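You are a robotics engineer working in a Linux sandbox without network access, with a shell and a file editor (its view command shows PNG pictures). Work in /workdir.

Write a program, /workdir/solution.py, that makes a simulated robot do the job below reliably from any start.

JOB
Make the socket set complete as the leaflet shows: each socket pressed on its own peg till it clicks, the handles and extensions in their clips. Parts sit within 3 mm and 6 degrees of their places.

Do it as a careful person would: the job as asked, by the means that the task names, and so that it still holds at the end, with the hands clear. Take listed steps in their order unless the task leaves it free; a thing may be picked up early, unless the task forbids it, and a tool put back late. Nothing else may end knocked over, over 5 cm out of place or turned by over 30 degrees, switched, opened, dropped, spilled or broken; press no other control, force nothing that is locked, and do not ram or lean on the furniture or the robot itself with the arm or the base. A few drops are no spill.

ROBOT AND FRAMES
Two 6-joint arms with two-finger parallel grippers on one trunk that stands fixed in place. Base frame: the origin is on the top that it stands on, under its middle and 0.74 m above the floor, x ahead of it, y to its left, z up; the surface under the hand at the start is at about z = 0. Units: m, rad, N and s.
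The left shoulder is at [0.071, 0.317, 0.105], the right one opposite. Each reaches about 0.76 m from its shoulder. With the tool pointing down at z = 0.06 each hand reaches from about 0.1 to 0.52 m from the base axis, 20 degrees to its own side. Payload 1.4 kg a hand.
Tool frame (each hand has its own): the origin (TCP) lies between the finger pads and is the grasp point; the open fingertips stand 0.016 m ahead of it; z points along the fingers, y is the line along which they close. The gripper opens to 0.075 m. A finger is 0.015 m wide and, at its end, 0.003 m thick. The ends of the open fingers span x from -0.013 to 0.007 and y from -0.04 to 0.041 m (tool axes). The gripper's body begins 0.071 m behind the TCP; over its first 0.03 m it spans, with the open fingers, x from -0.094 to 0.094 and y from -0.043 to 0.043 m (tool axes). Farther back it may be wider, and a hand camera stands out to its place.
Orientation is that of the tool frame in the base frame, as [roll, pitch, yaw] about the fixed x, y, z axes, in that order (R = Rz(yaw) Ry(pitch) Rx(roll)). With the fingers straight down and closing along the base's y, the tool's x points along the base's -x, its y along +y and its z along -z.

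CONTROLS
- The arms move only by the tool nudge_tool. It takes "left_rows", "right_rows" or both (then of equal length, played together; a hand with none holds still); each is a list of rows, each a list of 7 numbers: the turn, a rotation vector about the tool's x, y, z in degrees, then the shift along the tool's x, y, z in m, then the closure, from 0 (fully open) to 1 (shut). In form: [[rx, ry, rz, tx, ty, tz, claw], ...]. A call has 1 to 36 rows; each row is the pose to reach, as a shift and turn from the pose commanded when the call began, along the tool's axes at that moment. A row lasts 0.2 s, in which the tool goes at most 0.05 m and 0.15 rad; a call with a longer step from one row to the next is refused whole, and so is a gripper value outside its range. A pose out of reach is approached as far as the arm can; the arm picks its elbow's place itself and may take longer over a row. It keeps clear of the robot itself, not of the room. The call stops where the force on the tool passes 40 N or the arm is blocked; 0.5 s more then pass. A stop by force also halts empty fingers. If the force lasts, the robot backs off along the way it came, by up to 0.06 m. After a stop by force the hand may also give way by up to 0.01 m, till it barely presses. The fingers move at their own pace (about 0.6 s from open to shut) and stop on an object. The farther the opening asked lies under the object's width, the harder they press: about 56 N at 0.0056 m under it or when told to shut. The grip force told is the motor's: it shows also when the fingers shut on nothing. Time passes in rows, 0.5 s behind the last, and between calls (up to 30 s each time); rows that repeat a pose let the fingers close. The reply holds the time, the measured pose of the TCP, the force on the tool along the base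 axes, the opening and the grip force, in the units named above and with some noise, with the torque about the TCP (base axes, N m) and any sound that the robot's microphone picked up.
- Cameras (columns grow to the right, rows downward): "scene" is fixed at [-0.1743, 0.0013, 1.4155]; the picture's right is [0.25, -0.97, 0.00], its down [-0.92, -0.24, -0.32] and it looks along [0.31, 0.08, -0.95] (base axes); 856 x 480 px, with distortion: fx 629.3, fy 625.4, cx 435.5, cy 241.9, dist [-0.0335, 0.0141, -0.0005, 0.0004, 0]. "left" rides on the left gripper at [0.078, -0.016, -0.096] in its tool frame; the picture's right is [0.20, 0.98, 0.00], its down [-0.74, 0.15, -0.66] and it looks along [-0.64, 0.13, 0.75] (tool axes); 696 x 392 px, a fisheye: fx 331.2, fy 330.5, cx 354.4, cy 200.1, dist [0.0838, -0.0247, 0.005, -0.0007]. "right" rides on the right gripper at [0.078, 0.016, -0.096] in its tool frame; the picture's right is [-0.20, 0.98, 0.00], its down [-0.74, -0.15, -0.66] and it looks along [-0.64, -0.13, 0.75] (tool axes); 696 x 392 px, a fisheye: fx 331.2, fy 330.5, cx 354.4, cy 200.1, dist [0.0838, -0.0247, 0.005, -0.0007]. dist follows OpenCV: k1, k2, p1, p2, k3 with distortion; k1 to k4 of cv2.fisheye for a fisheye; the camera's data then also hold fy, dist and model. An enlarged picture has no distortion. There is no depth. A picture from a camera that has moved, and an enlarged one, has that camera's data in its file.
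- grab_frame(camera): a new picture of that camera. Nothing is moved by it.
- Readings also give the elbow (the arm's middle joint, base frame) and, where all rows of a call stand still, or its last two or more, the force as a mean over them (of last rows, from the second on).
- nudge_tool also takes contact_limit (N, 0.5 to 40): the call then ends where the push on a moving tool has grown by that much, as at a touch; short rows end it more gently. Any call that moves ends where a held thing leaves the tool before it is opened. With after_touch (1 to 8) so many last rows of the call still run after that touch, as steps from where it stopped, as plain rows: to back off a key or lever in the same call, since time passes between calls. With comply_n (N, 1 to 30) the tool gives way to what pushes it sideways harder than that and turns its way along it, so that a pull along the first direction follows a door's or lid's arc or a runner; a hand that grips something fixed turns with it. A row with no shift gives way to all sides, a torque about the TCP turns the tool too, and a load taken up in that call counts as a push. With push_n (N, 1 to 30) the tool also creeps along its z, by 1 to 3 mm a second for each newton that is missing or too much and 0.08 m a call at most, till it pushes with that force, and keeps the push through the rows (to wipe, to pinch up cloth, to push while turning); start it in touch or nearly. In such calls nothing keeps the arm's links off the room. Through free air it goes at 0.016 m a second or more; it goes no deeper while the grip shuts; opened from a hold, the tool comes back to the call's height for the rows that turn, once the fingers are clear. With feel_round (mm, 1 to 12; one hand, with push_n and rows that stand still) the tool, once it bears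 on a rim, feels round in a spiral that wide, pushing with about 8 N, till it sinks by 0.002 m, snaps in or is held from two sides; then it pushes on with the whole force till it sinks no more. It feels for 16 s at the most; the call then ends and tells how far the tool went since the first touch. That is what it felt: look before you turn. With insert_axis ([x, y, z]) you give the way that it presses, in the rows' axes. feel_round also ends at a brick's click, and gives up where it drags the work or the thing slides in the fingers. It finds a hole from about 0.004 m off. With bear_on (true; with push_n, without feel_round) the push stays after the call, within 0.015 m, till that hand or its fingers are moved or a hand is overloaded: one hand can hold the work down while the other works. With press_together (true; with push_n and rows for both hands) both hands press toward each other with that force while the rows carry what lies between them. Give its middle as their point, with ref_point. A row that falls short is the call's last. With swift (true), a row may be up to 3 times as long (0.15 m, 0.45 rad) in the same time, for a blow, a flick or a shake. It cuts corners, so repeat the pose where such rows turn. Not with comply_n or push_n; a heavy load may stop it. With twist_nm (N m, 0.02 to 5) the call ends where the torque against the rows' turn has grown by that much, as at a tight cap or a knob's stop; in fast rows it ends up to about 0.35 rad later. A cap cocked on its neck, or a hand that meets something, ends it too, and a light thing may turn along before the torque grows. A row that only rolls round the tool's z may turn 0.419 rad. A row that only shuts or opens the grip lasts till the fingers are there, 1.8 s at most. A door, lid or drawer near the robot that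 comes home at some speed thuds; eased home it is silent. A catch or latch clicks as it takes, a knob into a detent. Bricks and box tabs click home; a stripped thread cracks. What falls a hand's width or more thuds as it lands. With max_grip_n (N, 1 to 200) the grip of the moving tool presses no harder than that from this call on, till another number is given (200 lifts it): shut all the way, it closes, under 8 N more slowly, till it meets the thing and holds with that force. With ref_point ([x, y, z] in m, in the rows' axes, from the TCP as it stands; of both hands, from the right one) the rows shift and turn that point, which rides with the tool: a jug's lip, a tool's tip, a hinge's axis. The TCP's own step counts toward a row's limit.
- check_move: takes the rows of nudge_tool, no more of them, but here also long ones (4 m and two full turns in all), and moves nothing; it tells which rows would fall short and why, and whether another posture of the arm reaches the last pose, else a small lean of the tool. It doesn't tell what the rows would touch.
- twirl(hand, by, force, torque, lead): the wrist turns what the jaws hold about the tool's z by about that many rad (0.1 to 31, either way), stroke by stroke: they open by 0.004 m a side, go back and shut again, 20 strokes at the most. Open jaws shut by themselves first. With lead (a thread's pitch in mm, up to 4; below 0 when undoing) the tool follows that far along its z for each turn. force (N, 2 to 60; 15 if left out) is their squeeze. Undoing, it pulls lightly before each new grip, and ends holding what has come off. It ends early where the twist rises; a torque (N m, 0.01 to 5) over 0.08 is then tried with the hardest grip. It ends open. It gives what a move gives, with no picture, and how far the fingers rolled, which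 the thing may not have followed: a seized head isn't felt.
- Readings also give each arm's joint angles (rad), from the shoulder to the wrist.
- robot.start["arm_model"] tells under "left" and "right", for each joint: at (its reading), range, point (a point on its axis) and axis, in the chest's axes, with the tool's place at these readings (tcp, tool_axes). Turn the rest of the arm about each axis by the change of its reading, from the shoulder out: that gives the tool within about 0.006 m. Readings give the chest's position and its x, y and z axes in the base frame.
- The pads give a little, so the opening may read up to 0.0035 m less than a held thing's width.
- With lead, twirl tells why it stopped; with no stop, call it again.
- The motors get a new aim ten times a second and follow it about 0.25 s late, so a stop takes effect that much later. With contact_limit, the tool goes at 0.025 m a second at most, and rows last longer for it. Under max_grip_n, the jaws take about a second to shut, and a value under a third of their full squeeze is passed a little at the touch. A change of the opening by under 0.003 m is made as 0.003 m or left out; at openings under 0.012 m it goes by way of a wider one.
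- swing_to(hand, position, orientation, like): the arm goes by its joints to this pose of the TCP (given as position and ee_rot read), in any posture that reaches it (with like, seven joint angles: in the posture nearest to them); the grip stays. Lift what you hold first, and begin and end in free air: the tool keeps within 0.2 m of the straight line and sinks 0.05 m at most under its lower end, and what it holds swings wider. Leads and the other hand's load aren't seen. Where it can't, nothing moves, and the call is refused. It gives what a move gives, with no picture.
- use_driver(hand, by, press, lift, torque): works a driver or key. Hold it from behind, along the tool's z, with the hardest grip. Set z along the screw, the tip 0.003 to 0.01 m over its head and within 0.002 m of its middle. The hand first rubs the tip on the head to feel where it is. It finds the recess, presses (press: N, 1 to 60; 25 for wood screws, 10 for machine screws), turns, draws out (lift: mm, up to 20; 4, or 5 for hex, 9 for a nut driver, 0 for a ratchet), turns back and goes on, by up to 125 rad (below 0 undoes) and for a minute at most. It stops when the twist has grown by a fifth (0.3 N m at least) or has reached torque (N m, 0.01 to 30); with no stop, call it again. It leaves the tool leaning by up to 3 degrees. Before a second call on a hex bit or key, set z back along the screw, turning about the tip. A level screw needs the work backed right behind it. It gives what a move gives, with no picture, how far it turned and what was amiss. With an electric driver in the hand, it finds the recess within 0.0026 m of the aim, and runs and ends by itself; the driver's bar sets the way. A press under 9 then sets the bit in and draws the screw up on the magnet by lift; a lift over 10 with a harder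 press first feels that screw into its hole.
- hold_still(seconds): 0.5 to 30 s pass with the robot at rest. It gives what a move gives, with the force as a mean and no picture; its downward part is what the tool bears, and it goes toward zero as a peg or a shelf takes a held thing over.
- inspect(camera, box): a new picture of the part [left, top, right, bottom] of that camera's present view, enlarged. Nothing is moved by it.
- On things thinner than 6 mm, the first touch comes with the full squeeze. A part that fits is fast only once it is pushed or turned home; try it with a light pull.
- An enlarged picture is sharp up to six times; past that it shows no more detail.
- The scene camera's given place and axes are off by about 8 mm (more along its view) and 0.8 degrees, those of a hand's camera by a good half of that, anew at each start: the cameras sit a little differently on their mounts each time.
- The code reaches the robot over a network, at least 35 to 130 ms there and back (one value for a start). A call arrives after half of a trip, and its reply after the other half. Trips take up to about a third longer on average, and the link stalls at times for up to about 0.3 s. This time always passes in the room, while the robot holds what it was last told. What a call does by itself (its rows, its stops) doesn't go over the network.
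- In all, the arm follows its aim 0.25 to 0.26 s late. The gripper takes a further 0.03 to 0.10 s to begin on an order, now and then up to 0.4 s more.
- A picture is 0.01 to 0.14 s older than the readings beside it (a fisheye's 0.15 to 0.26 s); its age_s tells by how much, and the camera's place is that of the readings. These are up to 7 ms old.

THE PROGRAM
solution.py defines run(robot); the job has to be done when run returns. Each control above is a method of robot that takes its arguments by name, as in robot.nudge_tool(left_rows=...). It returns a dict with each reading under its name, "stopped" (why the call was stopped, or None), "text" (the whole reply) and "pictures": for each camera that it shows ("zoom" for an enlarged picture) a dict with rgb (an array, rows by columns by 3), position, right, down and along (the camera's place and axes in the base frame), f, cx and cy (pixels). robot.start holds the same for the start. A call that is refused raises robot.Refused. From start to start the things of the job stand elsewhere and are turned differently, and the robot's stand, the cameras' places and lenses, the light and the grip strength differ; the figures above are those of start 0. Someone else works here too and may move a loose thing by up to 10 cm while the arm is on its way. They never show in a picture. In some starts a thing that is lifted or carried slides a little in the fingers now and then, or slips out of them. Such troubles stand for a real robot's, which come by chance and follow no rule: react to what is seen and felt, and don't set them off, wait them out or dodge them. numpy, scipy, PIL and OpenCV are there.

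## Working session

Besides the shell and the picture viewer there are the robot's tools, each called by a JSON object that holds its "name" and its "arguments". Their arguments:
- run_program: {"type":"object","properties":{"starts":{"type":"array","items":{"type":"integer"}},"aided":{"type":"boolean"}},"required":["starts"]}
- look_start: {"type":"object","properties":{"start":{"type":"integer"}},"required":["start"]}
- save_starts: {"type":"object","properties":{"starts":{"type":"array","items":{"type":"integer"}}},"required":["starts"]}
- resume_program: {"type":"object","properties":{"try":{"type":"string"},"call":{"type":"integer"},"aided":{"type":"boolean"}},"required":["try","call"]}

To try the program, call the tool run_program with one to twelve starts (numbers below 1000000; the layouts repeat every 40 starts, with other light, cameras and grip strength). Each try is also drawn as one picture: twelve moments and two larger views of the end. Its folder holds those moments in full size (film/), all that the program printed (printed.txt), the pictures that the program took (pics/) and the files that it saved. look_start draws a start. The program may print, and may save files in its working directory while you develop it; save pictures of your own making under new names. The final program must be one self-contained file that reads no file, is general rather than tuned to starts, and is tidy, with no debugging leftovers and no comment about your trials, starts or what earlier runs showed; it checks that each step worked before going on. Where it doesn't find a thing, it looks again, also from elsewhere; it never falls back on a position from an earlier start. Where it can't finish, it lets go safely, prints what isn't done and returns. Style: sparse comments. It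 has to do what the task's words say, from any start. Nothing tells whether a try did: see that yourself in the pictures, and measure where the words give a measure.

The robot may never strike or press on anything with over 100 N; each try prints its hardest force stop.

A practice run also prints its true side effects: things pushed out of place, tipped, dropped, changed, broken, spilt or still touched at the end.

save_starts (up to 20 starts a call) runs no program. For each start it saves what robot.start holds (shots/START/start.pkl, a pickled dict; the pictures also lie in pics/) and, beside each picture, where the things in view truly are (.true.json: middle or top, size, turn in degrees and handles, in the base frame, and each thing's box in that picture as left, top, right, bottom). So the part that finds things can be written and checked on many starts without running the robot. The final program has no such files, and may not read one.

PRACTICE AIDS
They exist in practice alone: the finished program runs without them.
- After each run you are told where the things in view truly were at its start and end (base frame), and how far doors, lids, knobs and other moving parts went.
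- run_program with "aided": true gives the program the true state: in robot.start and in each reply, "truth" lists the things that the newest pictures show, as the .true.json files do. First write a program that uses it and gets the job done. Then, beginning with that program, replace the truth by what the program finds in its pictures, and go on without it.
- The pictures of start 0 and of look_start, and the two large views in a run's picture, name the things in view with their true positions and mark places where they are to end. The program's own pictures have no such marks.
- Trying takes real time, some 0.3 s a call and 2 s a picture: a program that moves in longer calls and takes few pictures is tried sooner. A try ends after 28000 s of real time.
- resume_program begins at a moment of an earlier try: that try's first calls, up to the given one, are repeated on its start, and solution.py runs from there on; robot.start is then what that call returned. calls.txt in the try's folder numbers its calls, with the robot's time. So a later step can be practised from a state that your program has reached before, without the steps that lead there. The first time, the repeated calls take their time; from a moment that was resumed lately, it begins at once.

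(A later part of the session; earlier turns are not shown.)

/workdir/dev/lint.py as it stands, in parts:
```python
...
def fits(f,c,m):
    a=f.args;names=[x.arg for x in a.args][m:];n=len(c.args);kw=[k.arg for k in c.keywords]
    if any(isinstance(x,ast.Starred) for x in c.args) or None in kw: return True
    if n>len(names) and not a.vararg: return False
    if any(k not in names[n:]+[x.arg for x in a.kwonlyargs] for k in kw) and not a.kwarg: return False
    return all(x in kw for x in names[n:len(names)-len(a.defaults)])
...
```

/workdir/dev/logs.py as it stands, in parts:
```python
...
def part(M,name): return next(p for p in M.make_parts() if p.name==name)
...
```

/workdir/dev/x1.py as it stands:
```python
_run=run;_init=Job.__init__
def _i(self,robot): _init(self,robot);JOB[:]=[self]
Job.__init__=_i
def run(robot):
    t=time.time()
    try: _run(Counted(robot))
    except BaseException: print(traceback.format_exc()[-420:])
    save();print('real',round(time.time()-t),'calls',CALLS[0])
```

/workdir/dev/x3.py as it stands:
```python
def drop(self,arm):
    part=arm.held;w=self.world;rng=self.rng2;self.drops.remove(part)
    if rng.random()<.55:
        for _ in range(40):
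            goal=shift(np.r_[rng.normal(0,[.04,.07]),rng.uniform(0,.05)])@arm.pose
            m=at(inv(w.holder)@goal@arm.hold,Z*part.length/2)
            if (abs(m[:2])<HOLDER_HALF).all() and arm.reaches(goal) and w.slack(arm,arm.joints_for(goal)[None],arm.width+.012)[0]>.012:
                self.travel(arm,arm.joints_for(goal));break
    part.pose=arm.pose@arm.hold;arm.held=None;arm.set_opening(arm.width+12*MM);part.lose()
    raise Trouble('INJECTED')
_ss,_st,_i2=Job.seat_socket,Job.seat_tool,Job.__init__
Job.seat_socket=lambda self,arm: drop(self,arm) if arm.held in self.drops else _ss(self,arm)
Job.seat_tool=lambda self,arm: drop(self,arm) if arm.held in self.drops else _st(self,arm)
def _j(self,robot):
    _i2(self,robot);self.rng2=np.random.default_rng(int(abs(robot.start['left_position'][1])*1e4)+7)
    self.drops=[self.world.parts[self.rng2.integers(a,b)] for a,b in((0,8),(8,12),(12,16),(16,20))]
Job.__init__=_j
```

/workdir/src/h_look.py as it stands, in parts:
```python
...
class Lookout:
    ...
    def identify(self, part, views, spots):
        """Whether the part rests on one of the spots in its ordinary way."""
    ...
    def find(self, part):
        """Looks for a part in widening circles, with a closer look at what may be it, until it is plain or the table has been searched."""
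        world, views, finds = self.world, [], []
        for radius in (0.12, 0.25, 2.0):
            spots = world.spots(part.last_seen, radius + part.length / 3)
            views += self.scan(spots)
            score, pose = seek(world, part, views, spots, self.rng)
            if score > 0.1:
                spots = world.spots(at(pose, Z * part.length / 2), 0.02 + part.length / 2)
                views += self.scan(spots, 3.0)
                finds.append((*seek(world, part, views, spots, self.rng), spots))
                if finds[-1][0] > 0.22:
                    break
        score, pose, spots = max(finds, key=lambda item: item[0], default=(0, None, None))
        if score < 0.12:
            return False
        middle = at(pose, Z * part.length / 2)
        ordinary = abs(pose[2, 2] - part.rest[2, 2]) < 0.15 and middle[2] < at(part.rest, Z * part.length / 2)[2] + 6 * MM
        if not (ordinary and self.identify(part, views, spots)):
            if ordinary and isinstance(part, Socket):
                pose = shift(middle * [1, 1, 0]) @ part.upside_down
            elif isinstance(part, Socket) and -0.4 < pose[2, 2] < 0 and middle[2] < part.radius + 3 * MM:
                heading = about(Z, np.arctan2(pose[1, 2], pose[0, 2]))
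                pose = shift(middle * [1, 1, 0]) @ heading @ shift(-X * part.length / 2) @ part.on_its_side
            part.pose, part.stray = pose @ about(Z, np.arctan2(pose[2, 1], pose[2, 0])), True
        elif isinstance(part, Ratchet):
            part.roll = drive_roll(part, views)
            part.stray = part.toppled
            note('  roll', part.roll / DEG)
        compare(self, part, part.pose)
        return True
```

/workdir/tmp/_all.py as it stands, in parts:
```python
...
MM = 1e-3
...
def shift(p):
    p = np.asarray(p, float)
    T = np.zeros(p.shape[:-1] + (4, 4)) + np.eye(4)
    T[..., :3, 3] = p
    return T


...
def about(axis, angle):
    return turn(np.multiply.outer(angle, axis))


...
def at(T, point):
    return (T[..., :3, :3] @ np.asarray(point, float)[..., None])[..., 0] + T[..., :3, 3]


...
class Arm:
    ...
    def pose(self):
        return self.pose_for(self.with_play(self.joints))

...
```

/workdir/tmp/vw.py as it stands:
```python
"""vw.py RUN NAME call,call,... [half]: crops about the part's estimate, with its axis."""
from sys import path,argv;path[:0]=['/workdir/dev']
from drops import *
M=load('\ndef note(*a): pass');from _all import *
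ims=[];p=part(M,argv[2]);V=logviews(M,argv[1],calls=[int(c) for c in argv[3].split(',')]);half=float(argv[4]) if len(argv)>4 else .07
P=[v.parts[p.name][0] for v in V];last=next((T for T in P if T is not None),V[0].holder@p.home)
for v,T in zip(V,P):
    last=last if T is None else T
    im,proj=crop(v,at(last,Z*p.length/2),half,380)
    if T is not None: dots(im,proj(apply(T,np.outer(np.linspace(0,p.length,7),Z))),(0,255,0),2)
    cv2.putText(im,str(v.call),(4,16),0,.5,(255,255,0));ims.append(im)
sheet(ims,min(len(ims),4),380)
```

```bash
cd /workdir && cat > tmp/e1.py <<'EOF'
import sys
sys.path.insert(0, 'tmp')
from ed import *
s=open('src/h_look.py').read()
a=s.index("        middle = at(pose, Z * part.length / 2)\n        ordinary")
b=s.index("        elif isinstance(part, Ratchet):\n            part.roll")
s=s[:a]+"""        if not (rests_as_usual(part, pose) and self.identify(part, views, spots)):
            part.pose, part.stray = stray_pose(part, pose), True
"""+s[b:]
s=s.replace('''"""Looks for a part in widening circles, with a closer look at what may be it, until it is plain or the table has been searched."""''','''"""Looks for a part in widening circles, and more closely at what may be it."""''')
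open('src/h_look.py','w').write(s)
s=open('src/f_zstray.py').read().rstrip('\n')
s+='''


def rests_as_usual(part, pose):
    difference = pose - part.rest
    return abs(difference[2, 2]) < 0.15 and at(difference, Z * part.length / 2)[2] < 6 * MM


def stray_pose(part, pose):
    """The pose of a part that is not resting as usual, with x upward. A socket on the bare table takes the stance that fits."""
    middle = at(pose, Z * part.length / 2)
    place = shift(middle * [1, 1, 0]) @ about(Z, np.arctan2(pose[1, 2], pose[0, 2]))
    if isinstance(part, Socket) and rests_as_usual(part, pose):
        return place @ part.upside_down
    if isinstance(part, Socket) and -0.4 < pose[2, 2] < 0 and middle[2] < part.radius + 3 * MM:
        return place @ shift(-X * part.length / 2) @ part.on_its_side
    return pose @ about(Z, np.arctan2(pose[2, 1], pose[2, 0]))


'''
open('src/f_zstray.py','w').write(s)
EOF
python tmp/e1.py; grep -h "heard" runs/0[45]*/notes.txt | grep -o "heard: [a-z ,]*" | sort | uniq -c; grep "pop" runs/0[45]*/notes.txt | cut -c1-150; ./mk.sh dev/dbg.py dev/x1.py dev/x3.py; for n in 3 17; do V=1 timeout 280 python dev/smoke.py $n 0.15 "grey,red s,pink,ratchet,deep red" 2>&1 | tail -3 | cut -c1-1200; done
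```

```text
      1 heard: pop
    714 heard: snap
      1 heard: snap 
      2 heard: thud
      1 heard: thud 
runs/042_start43/notes.txt:424     TEXT nudge_tool heard: pop
unused: ['SHOW']
The set is complete.
left [] calls 532 93 s Counter({'TROUBLE the left arm stopped: force': 2, 'TROUBLE the right arm stopped: force': 1}) ['ax\n    self.send([self.joints + self.edges.mean(0)] * 2)\n    ~~~~~~~~~^^^^^^^^^^^^^^^^^^^^^^^^^^^^^^^^^^^^^^^^\n  File "/workdir/tmp/_all.py", line 848, in send\n    raise Trouble(f\'the {self.hand} arm stopped: {self.reply["stopped"] or "short of its aim"}\')\n_all.Trouble: the right arm stopped: force\n', 'all.py", line 872, in follow\n    self.send(aims + aims[-1:], opening)\n    ~~~~~~~~~^^^^^^^^^^^^^^^^^^^^^^^^^^^\n  File "/workdir/tmp/_all.py", line 848, in send\n    raise Trouble(f\'the {self.hand} arm stopped: {self.reply["stopped"] or "short of its aim"}\')\n_all.Trouble: the right arm stopped: force\n']
LEG red socket right 14.5 home; LEG pink socket right 13.6 home; LEG grey socket right 13.9 home; TROUBLE the right arm stopped: fo; LEG grey socket right 13.8 home; LEG deep red socket left 14.2 rest; TROUBLE the left arm stopped: for; LEG deep red socket left 7.5 rest; LEG deep red socket left 10.5 rest; TROUBLE the left arm stopped: for; LEG deep red socket left 13.9 rest; LEG deep red socket right 13.7 home; LEG ratchet handle left 6.2 home;   check 0.8 5.7;   check 0.8 5.7; LEG ratchet handle left 0.7 rest; LEG ratchet handle left 6.2 home;   check 0.8 5.7;   check 0.8 0.0;   check 0.8 0.0;   check 0.8 0.0;   check 0.8 0.0;   check 0.8 0.0;   check 0.8 0.0;   check 0.8 0.0;   check 0.8 0.0
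The set is complete.
left [] calls 591 76 s Counter({'TROUBLE the left arm stopped: force': 2, 'TROUBLE something slipped out of the left hand': 1, 'TROUBLE something slipped out of the right han': 1, 'TROUBLE the right arm stopped: force': 1}) []
LEG red socket left 14.5 home; TROUBLE something slipped out of ; LEG red socket right 0.1 rest; LEG red socket left 14.4 home; TROUBLE the left arm stopped: for; LEG red socket right 14.1 home; TROUBLE something slipped out of ; LEG red socket left 13.9 home; TROUBLE the left arm stopped: for; LEG red socket right 13.4 home; TROUBLE the right arm stopped: fo; LEG red socket right 7.3 rest; LEG red socket right 12.1 home; LEG pink socket right 13.7 home; LEG grey socket right 13.9 home; LEG deep red socket left 14.1 rest; LEG deep red socket right 14.1 home; LEG ratchet handle left 6.2 home;   check 0.8 0.0;   check 0.8 0.0;   check 0.8 0.0;   check 0.8 0.0;   check 0.8 0.0
```

{"name": "run_program", "arguments": {"starts": [117,122,103,149,124,119], "aided": true}}

```text
start 117: the program ran to its end; ended at 2220 s after 1059 calls; force stops 0; side effects: none; picture: runs/055_start117/film.png
truly, at the start (base frame, m): socket holder middle [0.265, 0.179, 0.018], turned -84.0 degrees; ratchet handle middle [0.382, 0.617, 0.017], turned -2.0 degrees; short extension middle [0.493, -0.14, 0.01], turned -93.0 degrees; long extension middle [0.393, -0.247, 0.009], turned -16.0 degrees; spinner handle middle [0.411, 0.484, 0.013], turned -94.0 degrees; red-banded socket middle [0.186, 0.422, 0.021], turned -81.0 degrees; orange-banded socket middle [0.139, -0.189, 0.021], turned 14.0 degrees; yellow-banded socket middle [0.285, 0.488, 0.021], turned 65.0 degrees; green-banded socket middle [0.286,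 -0.132, 0.021], turned 82.0 degrees; teal-banded socket middle [0.349, 0.556, 0.019], turned -125.0 degrees; blue-banded socket middle [0.208, -0.06, 0.019], turned -113.0 degrees; purple-banded socket middle [0.083, 0.476, 0.019], turned -30.0 degrees; pink-banded socket middle [0.356, -0.048, 0.019], turned 144.0 degrees; brown-banded socket middle [0.205, 0.482, 0.019], turned -22.0 degrees; white-banded socket middle [0.117, -0.118, 0.019], turned -79.0 degrees; black-banded socket middle [0.196, 0.564, 0.019], turned 101.0 degrees
truly, at the end (base frame, m): socket holder middle [0.265, 0.179, 0.018], turned -84.0 degrees; ratchet handle middle [0.22, 0.231, 0.036], turned -84.0 degrees; short extension middle [0.241, 0.052, 0.031], turned -84.0 degrees; long extension middle [0.172, 0.259, 0.031], turned -84.0 degrees; spinner handle middle [0.191, 0.084, 0.031], turned -83.0 degrees; red-banded socket middle [0.326, 0.338, 0.033], turned -97.0 degrees; orange-banded socket middle [0.332, 0.284, 0.033], turned 92.0 degrees; yellow-banded socket middle [0.337, 0.234, 0.033], turned 9.0 degrees; green-banded socket middle [0.342, 0.187, 0.033], turned 86.0 degrees; teal-banded socket middle [0.347, 0.145, 0.031], turned 110.0 degrees; blue-banded socket middle [0.351, 0.105, 0.031], turned -99.0 degrees; purple-banded socket middle [0.355, 0.068, 0.031], turned 163.0 degrees; pink-banded socket middle [0.359, 0.034, 0.031], turned 136.0 degrees; brown-banded socket middle [0.262, 0.332, 0.031], turned -48.0 degrees; white-banded socket middle [0.267, 0.289, 0.031], turned 36.0 degrees; black-banded socket middle [0.272, 0.246, 0.031], turned -5.0 degrees
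The set is complete.
real 1742 calls 1059

start 122: the program ran to its end; ended at 1739 s after 867 calls; force stops 0; side effects: none; picture: runs/055_start122/film.png
truly, at the start (base frame, m): socket holder middle [0.3, -0.267, 0.018], turned -82.0 degrees; ratchet handle middle [0.246, 0.187, 0.017], turned 6.0 degrees; short extension middle [0.336, -0.605, 0.01], turned -49.0 degrees; long extension middle [0.24, -0.719, 0.009], turned 4.0 degrees; spinner handle middle [0.419, 0.041, 0.013], turned -88.0 degrees; red-banded socket middle [0.055, -0.11, 0.021], turned -114.0 degrees; orange-banded socket middle [0.053, -0.632, 0.021], turned -15.0 degrees; yellow-banded socket middle [0.225, 0.033, 0.021], turned 73.0 degrees; green-banded socket middle [0.233, -0.565, 0.021], turned 70.0 degrees; teal-banded socket middle [0.283, 0.101, 0.019], turned -155.0 degrees; blue-banded socket middle [0.049, -0.478, 0.019], turned -118.0 degrees; purple-banded socket middle [0.08, 0.045, 0.019], turned 6.0 degrees; pink-banded socket middle [0.195, -0.505, 0.019], turned 132.0 degrees; brown-banded socket middle [0.228, -0.024, 0.019], turned -24.0 degrees; white-banded socket middle [0.139, -0.577, 0.019], turned -48.0 degrees; black-banded socket middle [0.186, 0.129, 0.019], turned 95.0 degrees
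truly, at the end (base frame, m): socket holder middle [0.3, -0.267, 0.018], turned -81.0 degrees; ratchet handle middle [0.254, -0.217, 0.036], turned -82.0 degrees; short extension middle [0.281, -0.394, 0.031], turned -82.0 degrees; long extension middle [0.204, -0.191, 0.031], turned -82.0 degrees; spinner handle middle [0.23, -0.365, 0.031], turned -81.0 degrees; red-banded socket middle [0.355, -0.106, 0.033], turned -57.0 degrees; orange-banded socket middle [0.363, -0.159, 0.033], turned 151.0 degrees; yellow-banded socket middle [0.371, -0.209, 0.033], turned 80.0 degrees; green-banded socket middle [0.377, -0.256, 0.033], turned 76.0 degrees; teal-banded socket middle [0.384, -0.298, 0.031], turned 1.0 degrees; blue-banded socket middle [0.39, -0.338, 0.031], turned -63.0 degrees; purple-banded socket middle [0.395, -0.374, 0.031], turned -100.0 degrees; pink-banded socket middle [0.4, -0.408, 0.031], turned 128.0 degrees; brown-banded socket middle [0.291, -0.114, 0.031], turned -49.0 degrees; white-banded socket middle [0.298, -0.157, 0.031], turned 57.0 degrees; black-banded socket middle [0.304, -0.2, 0.031], turned 89.0 degrees
The set is complete.
real 1441 calls 867

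start 103: the program ran to its end; ended at 3026 s after 1500 calls; force stops 5, the hardest at 43 N; side effects: none; picture: runs/055_start103/film.png
truly, at the start (base frame, m): socket holder middle [0.288, -0.271, 0.018], turned -83.0 degrees; ratchet handle middle [0.307, 0.209, 0.017], turned -1.0 degrees; short extension middle [0.351, -0.54, 0.01], turned -98.0 degrees; long extension middle [0.301, -0.72, 0.009], turned -30.0 degrees; spinner handle middle [0.461, 0.022, 0.013], turned -111.0 degrees; red-banded socket middle [0.077, -0.099, 0.021], turned -67.0 degrees; orange-banded socket middle [0.101, -0.657, 0.021], turned -25.0 degrees; yellow-banded socket middle [0.224, 0.04, 0.021], turned 68.0 degrees; teal-banded socket middle [0.294, 0.114, 0.019], turned -158.0 degrees; blue-banded socket middle [0.043, -0.459, 0.019], turned -60.0 degrees; purple-banded socket middle [0.109, 0.058, 0.019], turned -27.0 degrees; pink-banded socket middle [0.298, -0.503, 0.019], turned 150.0 degrees; brown-banded socket middle [0.156, 0.05, 0.019], turned -71.0 degrees; white-banded socket middle [0.094, -0.518, 0.019], turned -40.0 degrees; black-banded socket middle [0.155, 0.139, 0.019], turned 106.0 degrees; grey-banded socket middle [0.214, -0.574, 0.019], turned 83.0 degrees
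truly, at the end (base frame, m): socket holder middle [0.271, -0.263, 0.018], turned -88.0 degrees; ratchet handle middle [0.229, -0.585, 0.017], turned 174.0 degrees; short extension middle [0.251, -0.323, 0.023], turned -43.0 degrees; long extension middle [0.164, -0.553, 0.021], turned 82.0 degrees; spinner handle middle [0.19, -0.353, 0.031], turned -88.0 degrees; red-banded socket middle [0.343, -0.11, 0.033], turned -169.0 degrees; orange-banded socket middle [0.345, -0.163, 0.033], turned 135.0 degrees; yellow-banded socket middle [0.347, -0.214, 0.033], turned 68.0 degrees; green-banded socket middle [0.349, -0.261, 0.033], turned 90.0 degrees; teal-banded socket middle [0.35, -0.304, 0.031], turned 92.0 degrees; blue-banded socket middle [0.352, -0.344, 0.031], turned 130.0 degrees; purple-banded socket middle [0.353, -0.381, 0.031], turned -167.0 degrees; pink-banded socket middle [0.355, -0.415, 0.031], turned 130.0 degrees; brown-banded socket middle [0.279, -0.111, 0.031], turned -129.0 degrees; white-banded socket middle [0.281, -0.154, 0.031], turned 69.0 degrees; black-banded socket middle [0.282, -0.197, 0.031], turned 46.0 degrees
()})
    ~~~~~~~~~~~~^^^^^^^^^^^^^^^^^^^^^^^^^^^^^^^^^^^^^^^^^^^^^^^^^^^^^^^
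  File "solution.py", line 810, in command
    self.reply = getattr(self.robot, control)(**arguments)
                 ~~~~~~~~~~~~~~~~~~~~~~~~~~~~^^^^^^^^^^^^^
  File "solution.py", line 2145, in f
    if CALLS[0]>1500: raise KeyboardInterrupt('call cap')
                      ^^^^^^^^^^^^^^^^^^^^^^^^^^^^^^^^^^^
KeyboardInterrupt: call cap

real 2453 calls 1501

start 149: the program ran to its end; ended at 1813 s after 878 calls; force stops 2, the hardest at 40 N; side effects: none; picture: runs/055_start149/film.png
truly, at the start (base frame, m): socket holder middle [0.27, 0.176, 0.018], turned -84.0 degrees; ratchet handle middle [0.262, 0.627, 0.017], turned -1.0 degrees; short extension middle [0.423, -0.182, 0.01], turned -112.0 degrees; long extension middle [0.262, -0.294, 0.009], turned -15.0 degrees; spinner handle middle [0.484, 0.504, 0.013], turned -118.0 degrees; red-banded socket middle [0.198, 0.419, 0.021], turned -97.0 degrees; orange-banded socket middle [0.09, -0.149, 0.021], turned 24.0 degrees; yellow-banded socket middle [0.283, 0.49, 0.021], turned 70.0 degrees; green-banded socket middle [0.296, -0.126, 0.021], turned 77.0 degrees; teal-banded socket middle [0.346, 0.549, 0.019], turned -128.0 degrees; blue-banded socket middle [0.174, -0.064, 0.019], turned -107.0 degrees; purple-banded socket middle [0.172, 0.556, 0.019], turned 23.0 degrees; pink-banded socket middle [0.376, -0.065, 0.019], turned 131.0 degrees; brown-banded socket middle [0.123, 0.42, 0.019], turned -47.0 degrees; white-banded socket middle [0.099, -0.008, 0.019], turned -20.0 degrees; black-banded socket middle [0.261, 0.543, 0.019], turned 96.0 degrees
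truly, at the end (base frame, m): socket holder middle [0.27, 0.176, 0.018], turned -84.0 degrees; ratchet handle middle [0.225, 0.229, 0.036], turned -84.0 degrees; short extension middle [0.245, 0.051, 0.031], turned -83.0 degrees; long extension middle [0.177, 0.257, 0.031], turned -84.0 degrees; spinner handle middle [0.195, 0.081, 0.031], turned -84.0 degrees; red-banded socket middle [0.332, 0.334, 0.033], turned -110.0 degrees; orange-banded socket middle [0.337, 0.281, 0.033], turned 176.0 degrees; yellow-banded socket middle [0.343, 0.231, 0.033], turned -18.0 degrees; green-banded socket middle [0.347, 0.184, 0.033], turned 110.0 degrees; teal-banded socket middle [0.352, 0.141, 0.031], turned 143.0 degrees; blue-banded socket middle [0.356, 0.101, 0.031], turned -85.0 degrees; purple-banded socket middle [0.36, 0.065, 0.031], turned -95.0 degrees; pink-banded socket middle [0.363, 0.031, 0.031], turned 113.0 degrees; brown-banded socket middle [0.268, 0.329, 0.031], turned -55.0 degrees; white-banded socket middle [0.272, 0.286, 0.031], turned 61.0 degrees; black-banded socket middle [0.277, 0.243, 0.031], turned 108.0 degrees
The set is complete.
real 1417 calls 878

start 124: the program ran to its end; ended at 2138 s after 993 calls; force stops 0; side effects: none; picture: runs/055_start124/film.png
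truly, at the start (base frame, m): socket holder middle [0.287, 0.199, 0.018], turned -90.0 degrees; ratchet handle middle [0.438, 0.655, 0.017], turned 8.0 degrees; short extension middle [0.351, -0.189, 0.01], turned -91.0 degrees; long extension middle [0.272, -0.29, 0.009], turned 3.0 degrees; spinner handle middle [0.525, 0.398, 0.013], turned -125.0 degrees; red-banded socket middle [0.153, 0.443, 0.021], turned -99.0 degrees; orange-banded socket middle [0.123, -0.104, 0.021], turned -15.0 degrees; yellow-banded socket middle [0.217, 0.42, 0.021], turned 84.0 degrees; green-banded socket middle [0.285, -0.112, 0.021], turned 61.0 degrees; teal-banded socket middle [0.473, 0.53, 0.019], turned -158.0 degrees; blue-banded socket middle [0.125, -0.004, 0.019], turned -62.0 degrees; purple-banded socket middle [0.278, 0.61, 0.019], turned -45.0 degrees; pink-banded socket middle [0.391, -0.029, 0.019], turned 137.0 degrees; brown-banded socket middle [0.159, 0.518, 0.019], turned -44.0 degrees; white-banded socket middle [0.21, -0.085, 0.019], turned -34.0 degrees; black-banded socket middle [0.308, 0.543, 0.019], turned 126.0 degrees
truly, at the end (base frame, m): socket holder middle [0.287, 0.199, 0.018], turned -90.0 degrees; ratchet handle middle [0.248, 0.255, 0.036], turned -90.0 degrees; short extension middle [0.248, 0.076, 0.031], turned -90.0 degrees; long extension middle [0.203, 0.288, 0.031], turned -90.0 degrees; spinner handle middle [0.202, 0.109, 0.031], turned -90.0 degrees; red-banded socket middle [0.365, 0.349, 0.033], turned -157.0 degrees; orange-banded socket middle [0.365, 0.296, 0.033], turned 6.0 degrees; yellow-banded socket middle [0.365, 0.245, 0.033], turned -25.0 degrees; green-banded socket middle [0.365, 0.198, 0.033], turned 53.0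 degrees; teal-banded socket middle [0.365, 0.155, 0.031], turned 74.0 degrees; blue-banded socket middle [0.365, 0.115, 0.031], turned -70.0 degrees; purple-banded socket middle [0.365, 0.078, 0.031], turned -175.0 degrees; pink-banded socket middle [0.365, 0.044, 0.031], turned 128.0 degrees; brown-banded socket middle [0.301, 0.351, 0.031], turned -92.0 degrees; white-banded socket middle [0.301, 0.307, 0.031], turned 35.0 degrees; black-banded socket middle [0.301, 0.264, 0.031], turned -104.0 degrees
The set is complete.
real 1645 calls 993

start 119: the program ran to its end; ended at 1947 s after 956 calls; force stops 0; side effects: none; picture: runs/055_start119/film.png
truly, at the start (base frame, m): socket holder middle [0.277, 0.181, 0.018], turned -86.0 degrees; ratchet handle middle [0.254, 0.625, 0.017], turned -5.0 degrees; short extension middle [0.415, -0.131, 0.01], turned -107.0 degrees; long extension middle [0.431, -0.262, 0.009], turned -13.0 degrees; spinner handle middle [0.495, 0.502, 0.013], turned -72.0 degrees; red-banded socket middle [0.137, 0.42, 0.021], turned -71.0 degrees; orange-banded socket middle [0.143, -0.087, 0.021], turned 12.0 degrees; yellow-banded socket middle [0.204, 0.433, 0.021], turned 84.0 degrees; green-banded socket middle [0.284, -0.114, 0.021], turned 89.0 degrees; teal-banded socket middle [0.398, 0.524, 0.019], turned -123.0 degrees; blue-banded socket middle [0.115, -0.025, 0.019], turned -115.0 degrees; purple-banded socket middle [0.132, 0.556, 0.019], turned -11.0 degrees; pink-banded socket middle [0.335, -0.057, 0.019], turned -171.0 degrees; brown-banded socket middle [0.189, 0.498, 0.019], turned -53.0 degrees; white-banded socket middle [0.173, -0.143, 0.019], turned -33.0 degrees; black-banded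 socket middle [0.313, 0.537, 0.019], turned 109.0 degrees
truly, at the end (base frame, m): socket holder middle [0.277, 0.181, 0.018], turned -86.0 degrees; ratchet handle middle [0.235, 0.235, 0.036], turned -87.0 degrees; short extension middle [0.246, 0.056, 0.031], turned -86.0 degrees; long extension middle [0.188, 0.265, 0.031], turned -86.0 degrees; spinner handle middle [0.199, 0.088, 0.031], turned -86.0 degrees; red-banded socket middle [0.345, 0.336, 0.033], turned -78.0 degrees; orange-banded socket middle [0.349, 0.283, 0.033], turned 60.0 degrees; yellow-banded socket middle [0.352, 0.232, 0.033], turned -6.0 degrees; green-banded socket middle [0.355, 0.186, 0.033], turned 92.0 degrees; teal-banded socket middle [0.358, 0.142, 0.031], turned 149.0 degrees; blue-banded socket middle [0.36, 0.102, 0.031], turned -91.0 degrees; purple-banded socket middle [0.362, 0.066, 0.031], turned -147.0 degrees; pink-banded socket middle [0.365, 0.032, 0.031], turned 173.0 degrees; brown-banded socket middle [0.281, 0.334, 0.031], turned -100.0 degrees; white-banded socket middle [0.284, 0.29, 0.031], turned -87.0 degrees; black-banded socket middle [0.287, 0.247, 0.031], turned 53.0 degrees
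The set is complete.
real 1569 calls 956
```

```bash
cd /workdir; ./ev.sh 055 | cut -c1-1300; echo; grep -E "seek|LEG|TROUBLE|identify|NO WAY|MOVED|check|TEXT|CHECKP|roll" runs/055_start103/notes.txt | awk '$1>=640' | grep -v "heard: snap" | sed 's/  */ /g' | cut -c1-150 | head -120
```

```text
== 055_start103
124 T red socket gone; 142 id red 7.23; 147 right hand out of reach, approached as far as the arm can: row 1 (row ; 147 T right arm stopped: short of its aim; 248 T INJECTED; 268 LEG blue socket right 9.24 rest; 297 LEG blue socket right 9.35 rest; 326 id blue 7.59; 388 T INJECTED; 407 LEG brown socket right 14.47 rest; 439 id brown 8.3; 532 T deep red socket has shifted in fingers; 560 id deep red 7.81; 619 T INJECTED; 652 LEG deep blue socket right -18.91 rest; 660 T missed deep blue socket; 682 LEG deep blue socket right -19.7 rest; 690 T missed deep blue socket; 712 LEG deep blue socket right -20.19 rest; 719 stopped in row 2 (right hand): the force on the tool passed its limit ; 719 T right arm stopped: stopped in row 2 (right hand): force on tool pass; 723 LEG deep blue socket right -20.19 rest; 732 T missed deep blue socket; 755 LEG deep blue socket right 7.95 rest; 763 T missed deep blue socket; 775 T INJECTED; 799 id short extension 6.41; 805 stopped in row 4 (right hand): the force on the tool passed its limit ; 805 T right arm stopped: stopped in row 4 (right hand): force on tool pass; 815 stopped in row 1 (right hand): the force on the tool passed its limit ; 815 T right arm stopped: stopped in row 1 (right hand): force on tool pass; 825 stopped in row 4 (right hand):
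== 055_start117
132 LEG orange socket right 13.79 rest; 209 T INJECTED; 227 LEG teal socket left 6.81 rest; 256 LEG teal socket left 5.17 rest; 285 id teal 7.47; 287 T teal socket gone; 305 id teal 8.17; 414 stopped in row 6 (left hand): the held thing left the tool; the comman; 414 T slip left hand; 433 LEG black socket left 9.78 rest; 463 LEG black socket left 9.62 rest; 493 id black 8.15; 501 T INJECTED; 520 LEG black socket left 1.37 rest; 550 id black 8.34; 593 stopped in row 5 (left hand): the held thing left the tool; the comman; 593 T slip left hand; 614 LEG deep red socket left 9.68 rest; 646 LEG deep red socket left 9.7 rest; 678 id deep red 7.68; 741 T INJECTED; 765 LEG deep blue socket left 5.63 rest; 798 LEG deep blue socket left 8.02 rest; 831 id deep blue 7.43; 863 T INJECTED; 925 id short extension 9.41
== 055_start119
1 head pan, tilt: [0.222, 0.932]; 2 head pan, tilt: [0.222, 0.932]; 3 head pan, tilt: [0.222, 0.932]; 4 head pan, tilt: [0.222, 0.932]; 5 head pan, tilt: [0.222, 0.932]; 7 head pan, tilt: [0.222, 0.932]; 8 head pan, tilt: [0.222, 0.932]; 10 head pan, tilt: [0.222, 0.932]; 11 head pan, tilt: [0.222, 0.932]; 13 head pan, tilt: [0.222, 0.932]; 15 head pan, tilt: [0.222, 0.932]; 17 head pan, tilt: [0.222, 0.932]; 19 head pan, tilt: [0.222, 0.932]; 21 head pan, tilt: [0.222, 0.932]; 23 head pan, tilt: [0.222, 0.932]; 25 head pan, tilt: [0.222, 0.932]; 27 head pan, tilt: [0.222, 0.932]; 29 head pan, tilt: [0.222, 0.932]; 31 head pan, tilt: [0.222, 0.932]; 32 head pan, tilt: [0.222, 0.932]; 34 head pan, tilt: [0.222, 0.932]; 36 head pan, tilt: [0.222, 0.932]; 38 head pan, tilt: [0.222, 0.932]; 40 head pan, tilt: [0.222, 0.932]; 42 head pan, tilt: [0.222, 0.932]; 44 head pan, tilt: [0.222, 0.932]; 46 head pan, tilt: [0.222, 0.932]; 48 head pan, tilt: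 [0.222, 0.932]; 50 head pan, tilt: [0.222, 0.932]; 52 head pan, tilt: [0.222, 0.932]; 54 head pan, tilt: [0.222, 0.932]; 56 head pan, tilt: [0.222, 0.932]; 58 head pan, tilt: [0.222, 0.932]; 60 head pan, tilt: [0.222, 0.932]; 62 head pan, tilt: [0.222, 0.932]; 64 head pan, tilt: [0.222, 0.932]; 66 head pan, tilt: [0.222, 0.932]; 68 head pan,
== 055_start122
176 retry2 yellow; 208 T INJECTED; 226 LEG teal socket right -24.02 rest; 259 LEG teal socket right 7.86 rest; 288 id teal 8.22; 400 T INJECTED; 418 LEG black socket right 13.81 rest; 447 id black 8.31; 494 T INJECTED; 514 LEG deep red socket right -16.58 rest; 547 LEG deep red socket right 7.32 rest; 578 id deep red 8.02; 736 T INJECTED; 806 id spinner handle 8.19
== 055_start124
197 T INJECTED; 215 LEG teal socket left 14.1 rest; 244 id teal 6.97; 368 T INJECTED; 388 LEG black socket left 9.73 rest; 417 LEG black socket left 9.03 rest; 446 id black 8.26; 468 retry2 black; 558 T INJECTED; 726 LEG deep blue socket left -16.46 rest; 759 LEG deep blue socket left 7.73 rest; 790 id deep blue 7.4; 875 T INJECTED; 908 id spinner handle 6.92; 912 left hand out of reach, approached as far as the arm can: row 1 (row 1; 912 T left arm stopped: short of its aim; 928 right hand out of reach, approached as far as the arm can: row 4 (row 
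== 055_start149
159 T INJECTED; 177 LEG yellow socket left 14.22 rest; 206 id yellow 9.06; 293 heard: snap | stopped in row 3 (left hand): the force on the tool pass; 354 T INJECTED; 374 LEG black socket left -10.55 rest; 404 LEG black socket left 10.78 rest; 433 id black 8.38; 439 stopped in row 5 (left hand): the held thing left the tool; the comman; 439 T slip left hand; 458 id black 8.44; 540 T INJECTED; 566 LEG deep green socket left 5.11 rest; 599 LEG deep green socket left 8.27 rest; 631 id deep green 7.38; 644 heard: snap | stopped in row 3 (left hand): the force on the tool pass; 769 T INJECTED; 841 id long extension 8.96

641 seek deep blue socket [30.8, 30.8, 5.4, 3.9, 6.1, 3.3, 5.3] [260.3, -430.6, 22.8] [-1.0, -0.1, -0.0]
641 LEG short extension right 10.26 rest
652 LEG deep blue socket right -18.91 rest
660 TROUBLE missed the deep blue socket
674 seek deep blue socket [35.0, 35.0, 11.7, 6.9, 4.8, 5.2, 9.6] [259.8, -430.8, 22.9] [-1.0, -0.0, -0.0]
682 seek deep blue socket [34.8, 34.8, 9.4, 5.6, 5.2, 8.1, 3.3] [259.6, -429.8, 22.7] [-1.0, -0.1, -0.0]
682 LEG deep blue socket right -19.7 rest
690 TROUBLE missed the deep blue socket
704 seek deep blue socket [31.2, 31.2, 7.7, 9.3, 11.3, 11.3, 6.4] [259.3, -428.8, 23.3] [-1.0, -0.1, -0.0]
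712 seek deep blue socket [31.6, 31.6, 4.9, 4.4, 6.0, 6.1, 1.3] [259.5, -429.1, 22.9] [-1.0, -0.1, -0.0]
712 LEG deep blue socket right -20.19 rest
719 TEXT nudge_tool stopped in row 2 (right hand): the force on the tool passed its limit at 41 N (the readings are from after the stop); the commande
719 TROUBLE the right arm stopped: stopped in row 2 (right hand): the force on the tool passed its limit at 41 N (the readings are from after the stop
723 LEG deep blue socket right -20.19 rest
732 TROUBLE missed the deep blue socket
746 seek deep blue socket [54.0, 54.0, 48.1, 20.6, 26.7, 33.6, 32.3] [163.7, -385.1, 13.8] [-0.2, 1.0, -0.1]
755 seek deep blue socket [52.8, 52.8, 50.9, 29.1, 29.6, 30.0, 35.3] [164.2, -392.9, 14.3] [-0.2, 1.0, -0.1]
755 LEG deep blue socket right 7.95 rest
763 TROUBLE missed the deep blue socket
765 CHECKPOINT deep blue socket 765
765 LEG short extension right 5.39 home
775 TROUBLE INJECTED
787 seek short extension [63.8, 63.4, 63.8] [164.5, -376.4, 14.0] [-0.2, 1.0, -0.2]
799 seek short extension [75.2, 75.2, 72.7] [169.0, -394.2, 13.9] [0.1, -1.0, 0.1]
799 identify short extension 6.41
799 LEG short extension right -21.39 home
805 TEXT nudge_tool stopped in row 4 (right hand): the force on the tool passed its limit at 42 N (the readings are from after the stop); the commande
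805 TROUBLE the right arm stopped: stopped in row 4 (right hand): the force on the tool passed its limit at 42 N (the readings are from after the stop
807 LEG short extension right -20.54 rest
815 TEXT nudge_tool stopped in row 1 (right hand): the force on the tool passed its limit at 40 N (the readings are from after the stop); the commande
815 TROUBLE the right arm stopped: stopped in row 1 (right hand): the force on the tool passed its limit at 40 N (the readings are from after the stop
819 LEG short extension right -23.25 home
825 TEXT nudge_tool stopped in row 4 (right hand): the force on the tool passed its limit at 43 N (the readings are from after the stop); the commande
825 TROUBLE the right arm stopped: stopped in row 4 (right hand): the force on the tool passed its limit at 43 N (the readings are from after the stop
827 LEG short extension right -23.65 home
834 TEXT nudge_tool stopped in row 4 (right hand): the force on the tool passed its limit at 42 N (the readings are from after the stop); the commande
834 TROUBLE the right arm stopped: stopped in row 4 (right hand): the force on the tool passed its limit at 42 N (the readings are from after the stop
836 LEG short extension right -22.17 rest
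845 TROUBLE missed the short extension
847 CHECKPOINT short extension 847
847 LEG ratchet handle left 10.65 rest
860 LEG ratchet handle right 10.65 home
872 MOVED [-18.9, 8.3, 0.0]
873 TEXT nudge_tool heard: pop
879 TROUBLE a pose is out of reach for the right arm
911 seek ratchet handle [50.4, 50.4, -17.9] [172.0, -590.6, 16.1] [1.0, -0.3, 0.0]
929 seek ratchet handle [53.9, 53.9, -22.6] [171.1, -591.3, 15.9] [1.0, -0.3, 0.0]
929 identify ratchet handle 8.32
929 roll 0.0
929 LEG ratchet handle right 10.22 home
954 check 0.08 1.0
956 check 0.08 0.0
976 seek ratchet handle [37.9, 37.9, -15.0] [238.4, -204.9, 39.2] [0.2, -1.0, 0.1]
992 seek ratchet handle [40.4, 40.4, -19.7] [237.4, -198.4, 38.0] [0.2, -1.0, 0.1]
992 LEG ratchet handle right 7.5 rest
1021 seek ratchet handle [50.6, 50.6, -22.4] [238.7, -532.1, 16.3] [-1.0, 0.2, 0.0]
1037 seek ratchet handle [56.7, 56.7, -27.0] [241.5, -532.6, 16.3] [-1.0, 0.2, 0.0]
1037 identify ratchet handle 8.78
1037 roll 0.0
1037 LEG ratchet handle right 9.72 home
1061 check 0.08 10.5
1063 check 0.08 11.0
1081 seek ratchet handle [38.1, 38.1, -11.6] [231.1, -207.0, 43.5] [0.1, -1.0, 0.1]
1097 seek ratchet handle [39.0, 39.0, -17.5] [231.2, -201.6, 46.0] [0.1, -1.0, 0.2]
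1097 LEG ratchet handle right 12.28 rest
1126 seek ratchet handle [49.7, 49.7, -25.2] [204.2, -523.3, 15.9] [-1.0, -0.1, 0.0]
1144 seek ratchet handle [52.8, 52.8, -28.0] [202.9, -523.6, 16.0] [-1.0, -0.1, 0.0]
1144 identify ratchet handle 8.63
1144 roll 0.0
1144 LEG ratchet handle right 9.36 home
1168 check 0.08 0.0
1170 check 0.08 0.0
1188 seek ratchet handle [32.9, 32.9, -9.9] [229.9, -206.9, 43.2] [0.1, -1.0, 0.2]
1206 seek ratchet handle [38.8, 38.8, -18.8] [229.5, -200.2, 44.6] [0.1, -1.0, 0.2]
1206 LEG ratchet handle right 11.93 rest
1238 seek ratchet handle [43.3, 43.3, -27.2] [196.7, -533.0, 15.9] [-1.0, 0.1, 0.0]
1256 seek ratchet handle [50.4, 50.4, -23.7] [193.6, -531.2, 15.9] [-1.0, 0.1, 0.0]
1256 identify ratchet handle 8.49
1256 roll 0.0
1256 LEG ratchet handle right 9.77 home
1280 check 0.08 0.25
1282 check 0.08 1.0
1301 seek ratchet handle [40.1, 40.1, -13.9] [230.0, -204.1, 45.3] [0.1, -1.0, 0.2]
1319 seek ratchet handle [41.0, 41.0, -17.5] [230.6, -203.3, 45.8] [0.1, -1.0, 0.2]
1319 LEG ratchet handle right 11.74 rest
1351 seek ratchet handle [49.3, 49.3, -23.3] [192.9, -549.7, 16.4] [-1.0, 0.2, 0.0]
1369 seek ratchet handle [54.5, 54.5, -27.4] [192.8, -549.3, 15.9] [-1.0, 0.2, 0.0]
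1369 identify ratchet handle 8.65
1369 roll 0.0
1369 LEG ratchet handle right 9.29 home
1393 check 0.08 12.0
1395 check 0.08 12.0
1416 seek ratchet handle [34.1, 38.5, -10.4] [220.5, -201.0, 47.8] [-0.0, -1.0, 0.2]
1435 seek ratchet handle [37.7, 43.1, -14.2] [220.5, -203.0, 48.2] [-0.0, -1.0, 0.2]
1435 LEG ratchet handle right 12.06 rest
1446 CHECKPOINT ratchet handle 1446
1446 LEG spinner handle right 6.01 rest
1460 LEG spinner handle right 7.83 home
1483 check 0.67 0.0
1483 CHECKPOINT spinner handle 1483
1483 LEG long extension right 6.64 rest
1495 TEXT nudge_tool right hand out of reach, approached as far as the arm can: row 1 (row 1: the arm can't take that pose from this posture; short by
1496 LEG long extension right 6.64 home
1499 TROUBLE the long extension is no longer where it was
```

View /workdir/runs/055_start103/film.png

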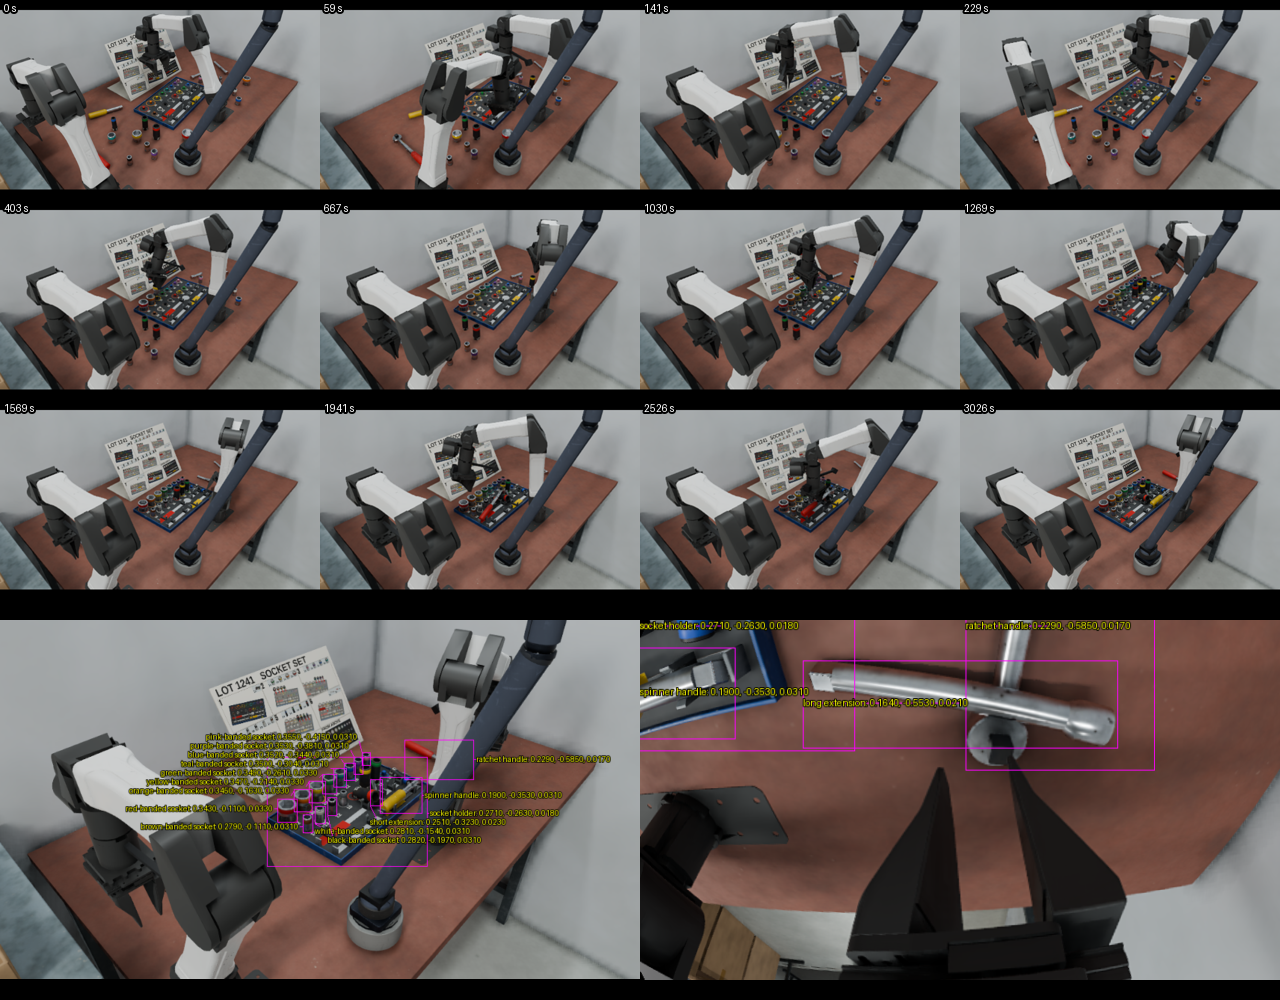

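```bash
cd /workdir && grep -l "head pan" runs/*/notes.txt | head; awk '$1>=652 && $1<=765' runs/055_start103/notes.txt | grep -vE "holder|seek" | sed 's/  */ /g' | cut -c1-130; python tmp/vw.py 055_start103 "deep blue socket" $(grep -E "spot deep blue" runs/055_start103/notes.txt | awk '$1>640{printf "%s,",$1}')662,664,666,692,734,736,748,750 0.07
```

```text
runs/055_start119/notes.txt
652 LEG deep blue socket right -18.91 rest
654 spot deep blue socket 0.42 1.69 [-0.6, -5.0, 0.0]
654 VS est [8.2, -45.8, -22.2]
655 in [-3.5, 3.5, 7.2]
656 in [-3.2, 3.7, 7.0]
657 in [-3.2, 3.3, 6.9]
659 width right -19.29 [-15.6, -15.5, -2.9] [0.0, 90.0, 0.0]
660 TROUBLE missed the deep blue socket
682 VS est [7.3, -46.4, -22.3]
682 LEG deep blue socket right -19.7 rest
684 spot deep blue socket 0.49 1.7 [-0.9, 0.1, 0.0]
684 VS est [7.3, -46.4, -22.3]
685 in [-3.8, 1.3, 7.5]
686 in [-3.7, 1.7, 7.2]
687 in [-3.5, 1.7, 6.8]
689 width right -19.29 [-15.4, -15.4, -2.2] [0.0, 90.0, 0.0]
690 TROUBLE missed the deep blue socket
712 VS est [6.7, -46.4, -22.1]
712 LEG deep blue socket right -20.19 rest
714 spot deep blue socket 0.53 1.41 [0.4, -8.8, 0.0]
714 VS est [6.7, -46.4, -22.1]
715 in [-4.1, 2.7, 8.8]
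716 in [-4.1, 2.8, 8.4]
717 in [-3.7, 3.5, 7.9]
719 TEXT nudge_tool stopped in row 2 (right hand): the force on the tool passed its limit at 41 N (the readings are from after the
719 TROUBLE the right arm stopped: stopped in row 2 (right hand): the force on the tool passed its limit at 41 N (the readings are
723 LEG deep blue socket right -20.19 rest
726 spot deep blue socket 0.35 1.38 [-4.2, 3.7, -0.0]
726 VS est [3.5, -50.3, -22.1]
727 in [-4.3, 3.6, -9.1]
728 in [5.0, -3.6, 1.9]
729 in [3.2, -2.9, -1.6]
731 width right -19.29 [-4.4, -3.0, 5.9] [0.0, 115.0, 0.0]
732 TROUBLE missed the deep blue socket
755 VS est [-38.2, -138.0, -30.7]
755 LEG deep blue socket right 7.95 rest
757 spot deep blue socket 0.55 1.67 [-1.5, 8.4, 0.0]
757 VS est [-46.9, -136.7, -30.7]
758 in [-1.4, 3.6, 5.0]
759 in [-1.3, 3.1, 5.1]
760 in [-1.3, 3.4, 4.8]
762 width right -9.79 [-5.4, -6.1, -1.4] [-0.0, 65.0, 0.0]
763 TROUBLE missed the deep blue socket
765 CHECKPOINT deep blue socket 765
765 LEG short extension right 5.39 home
```

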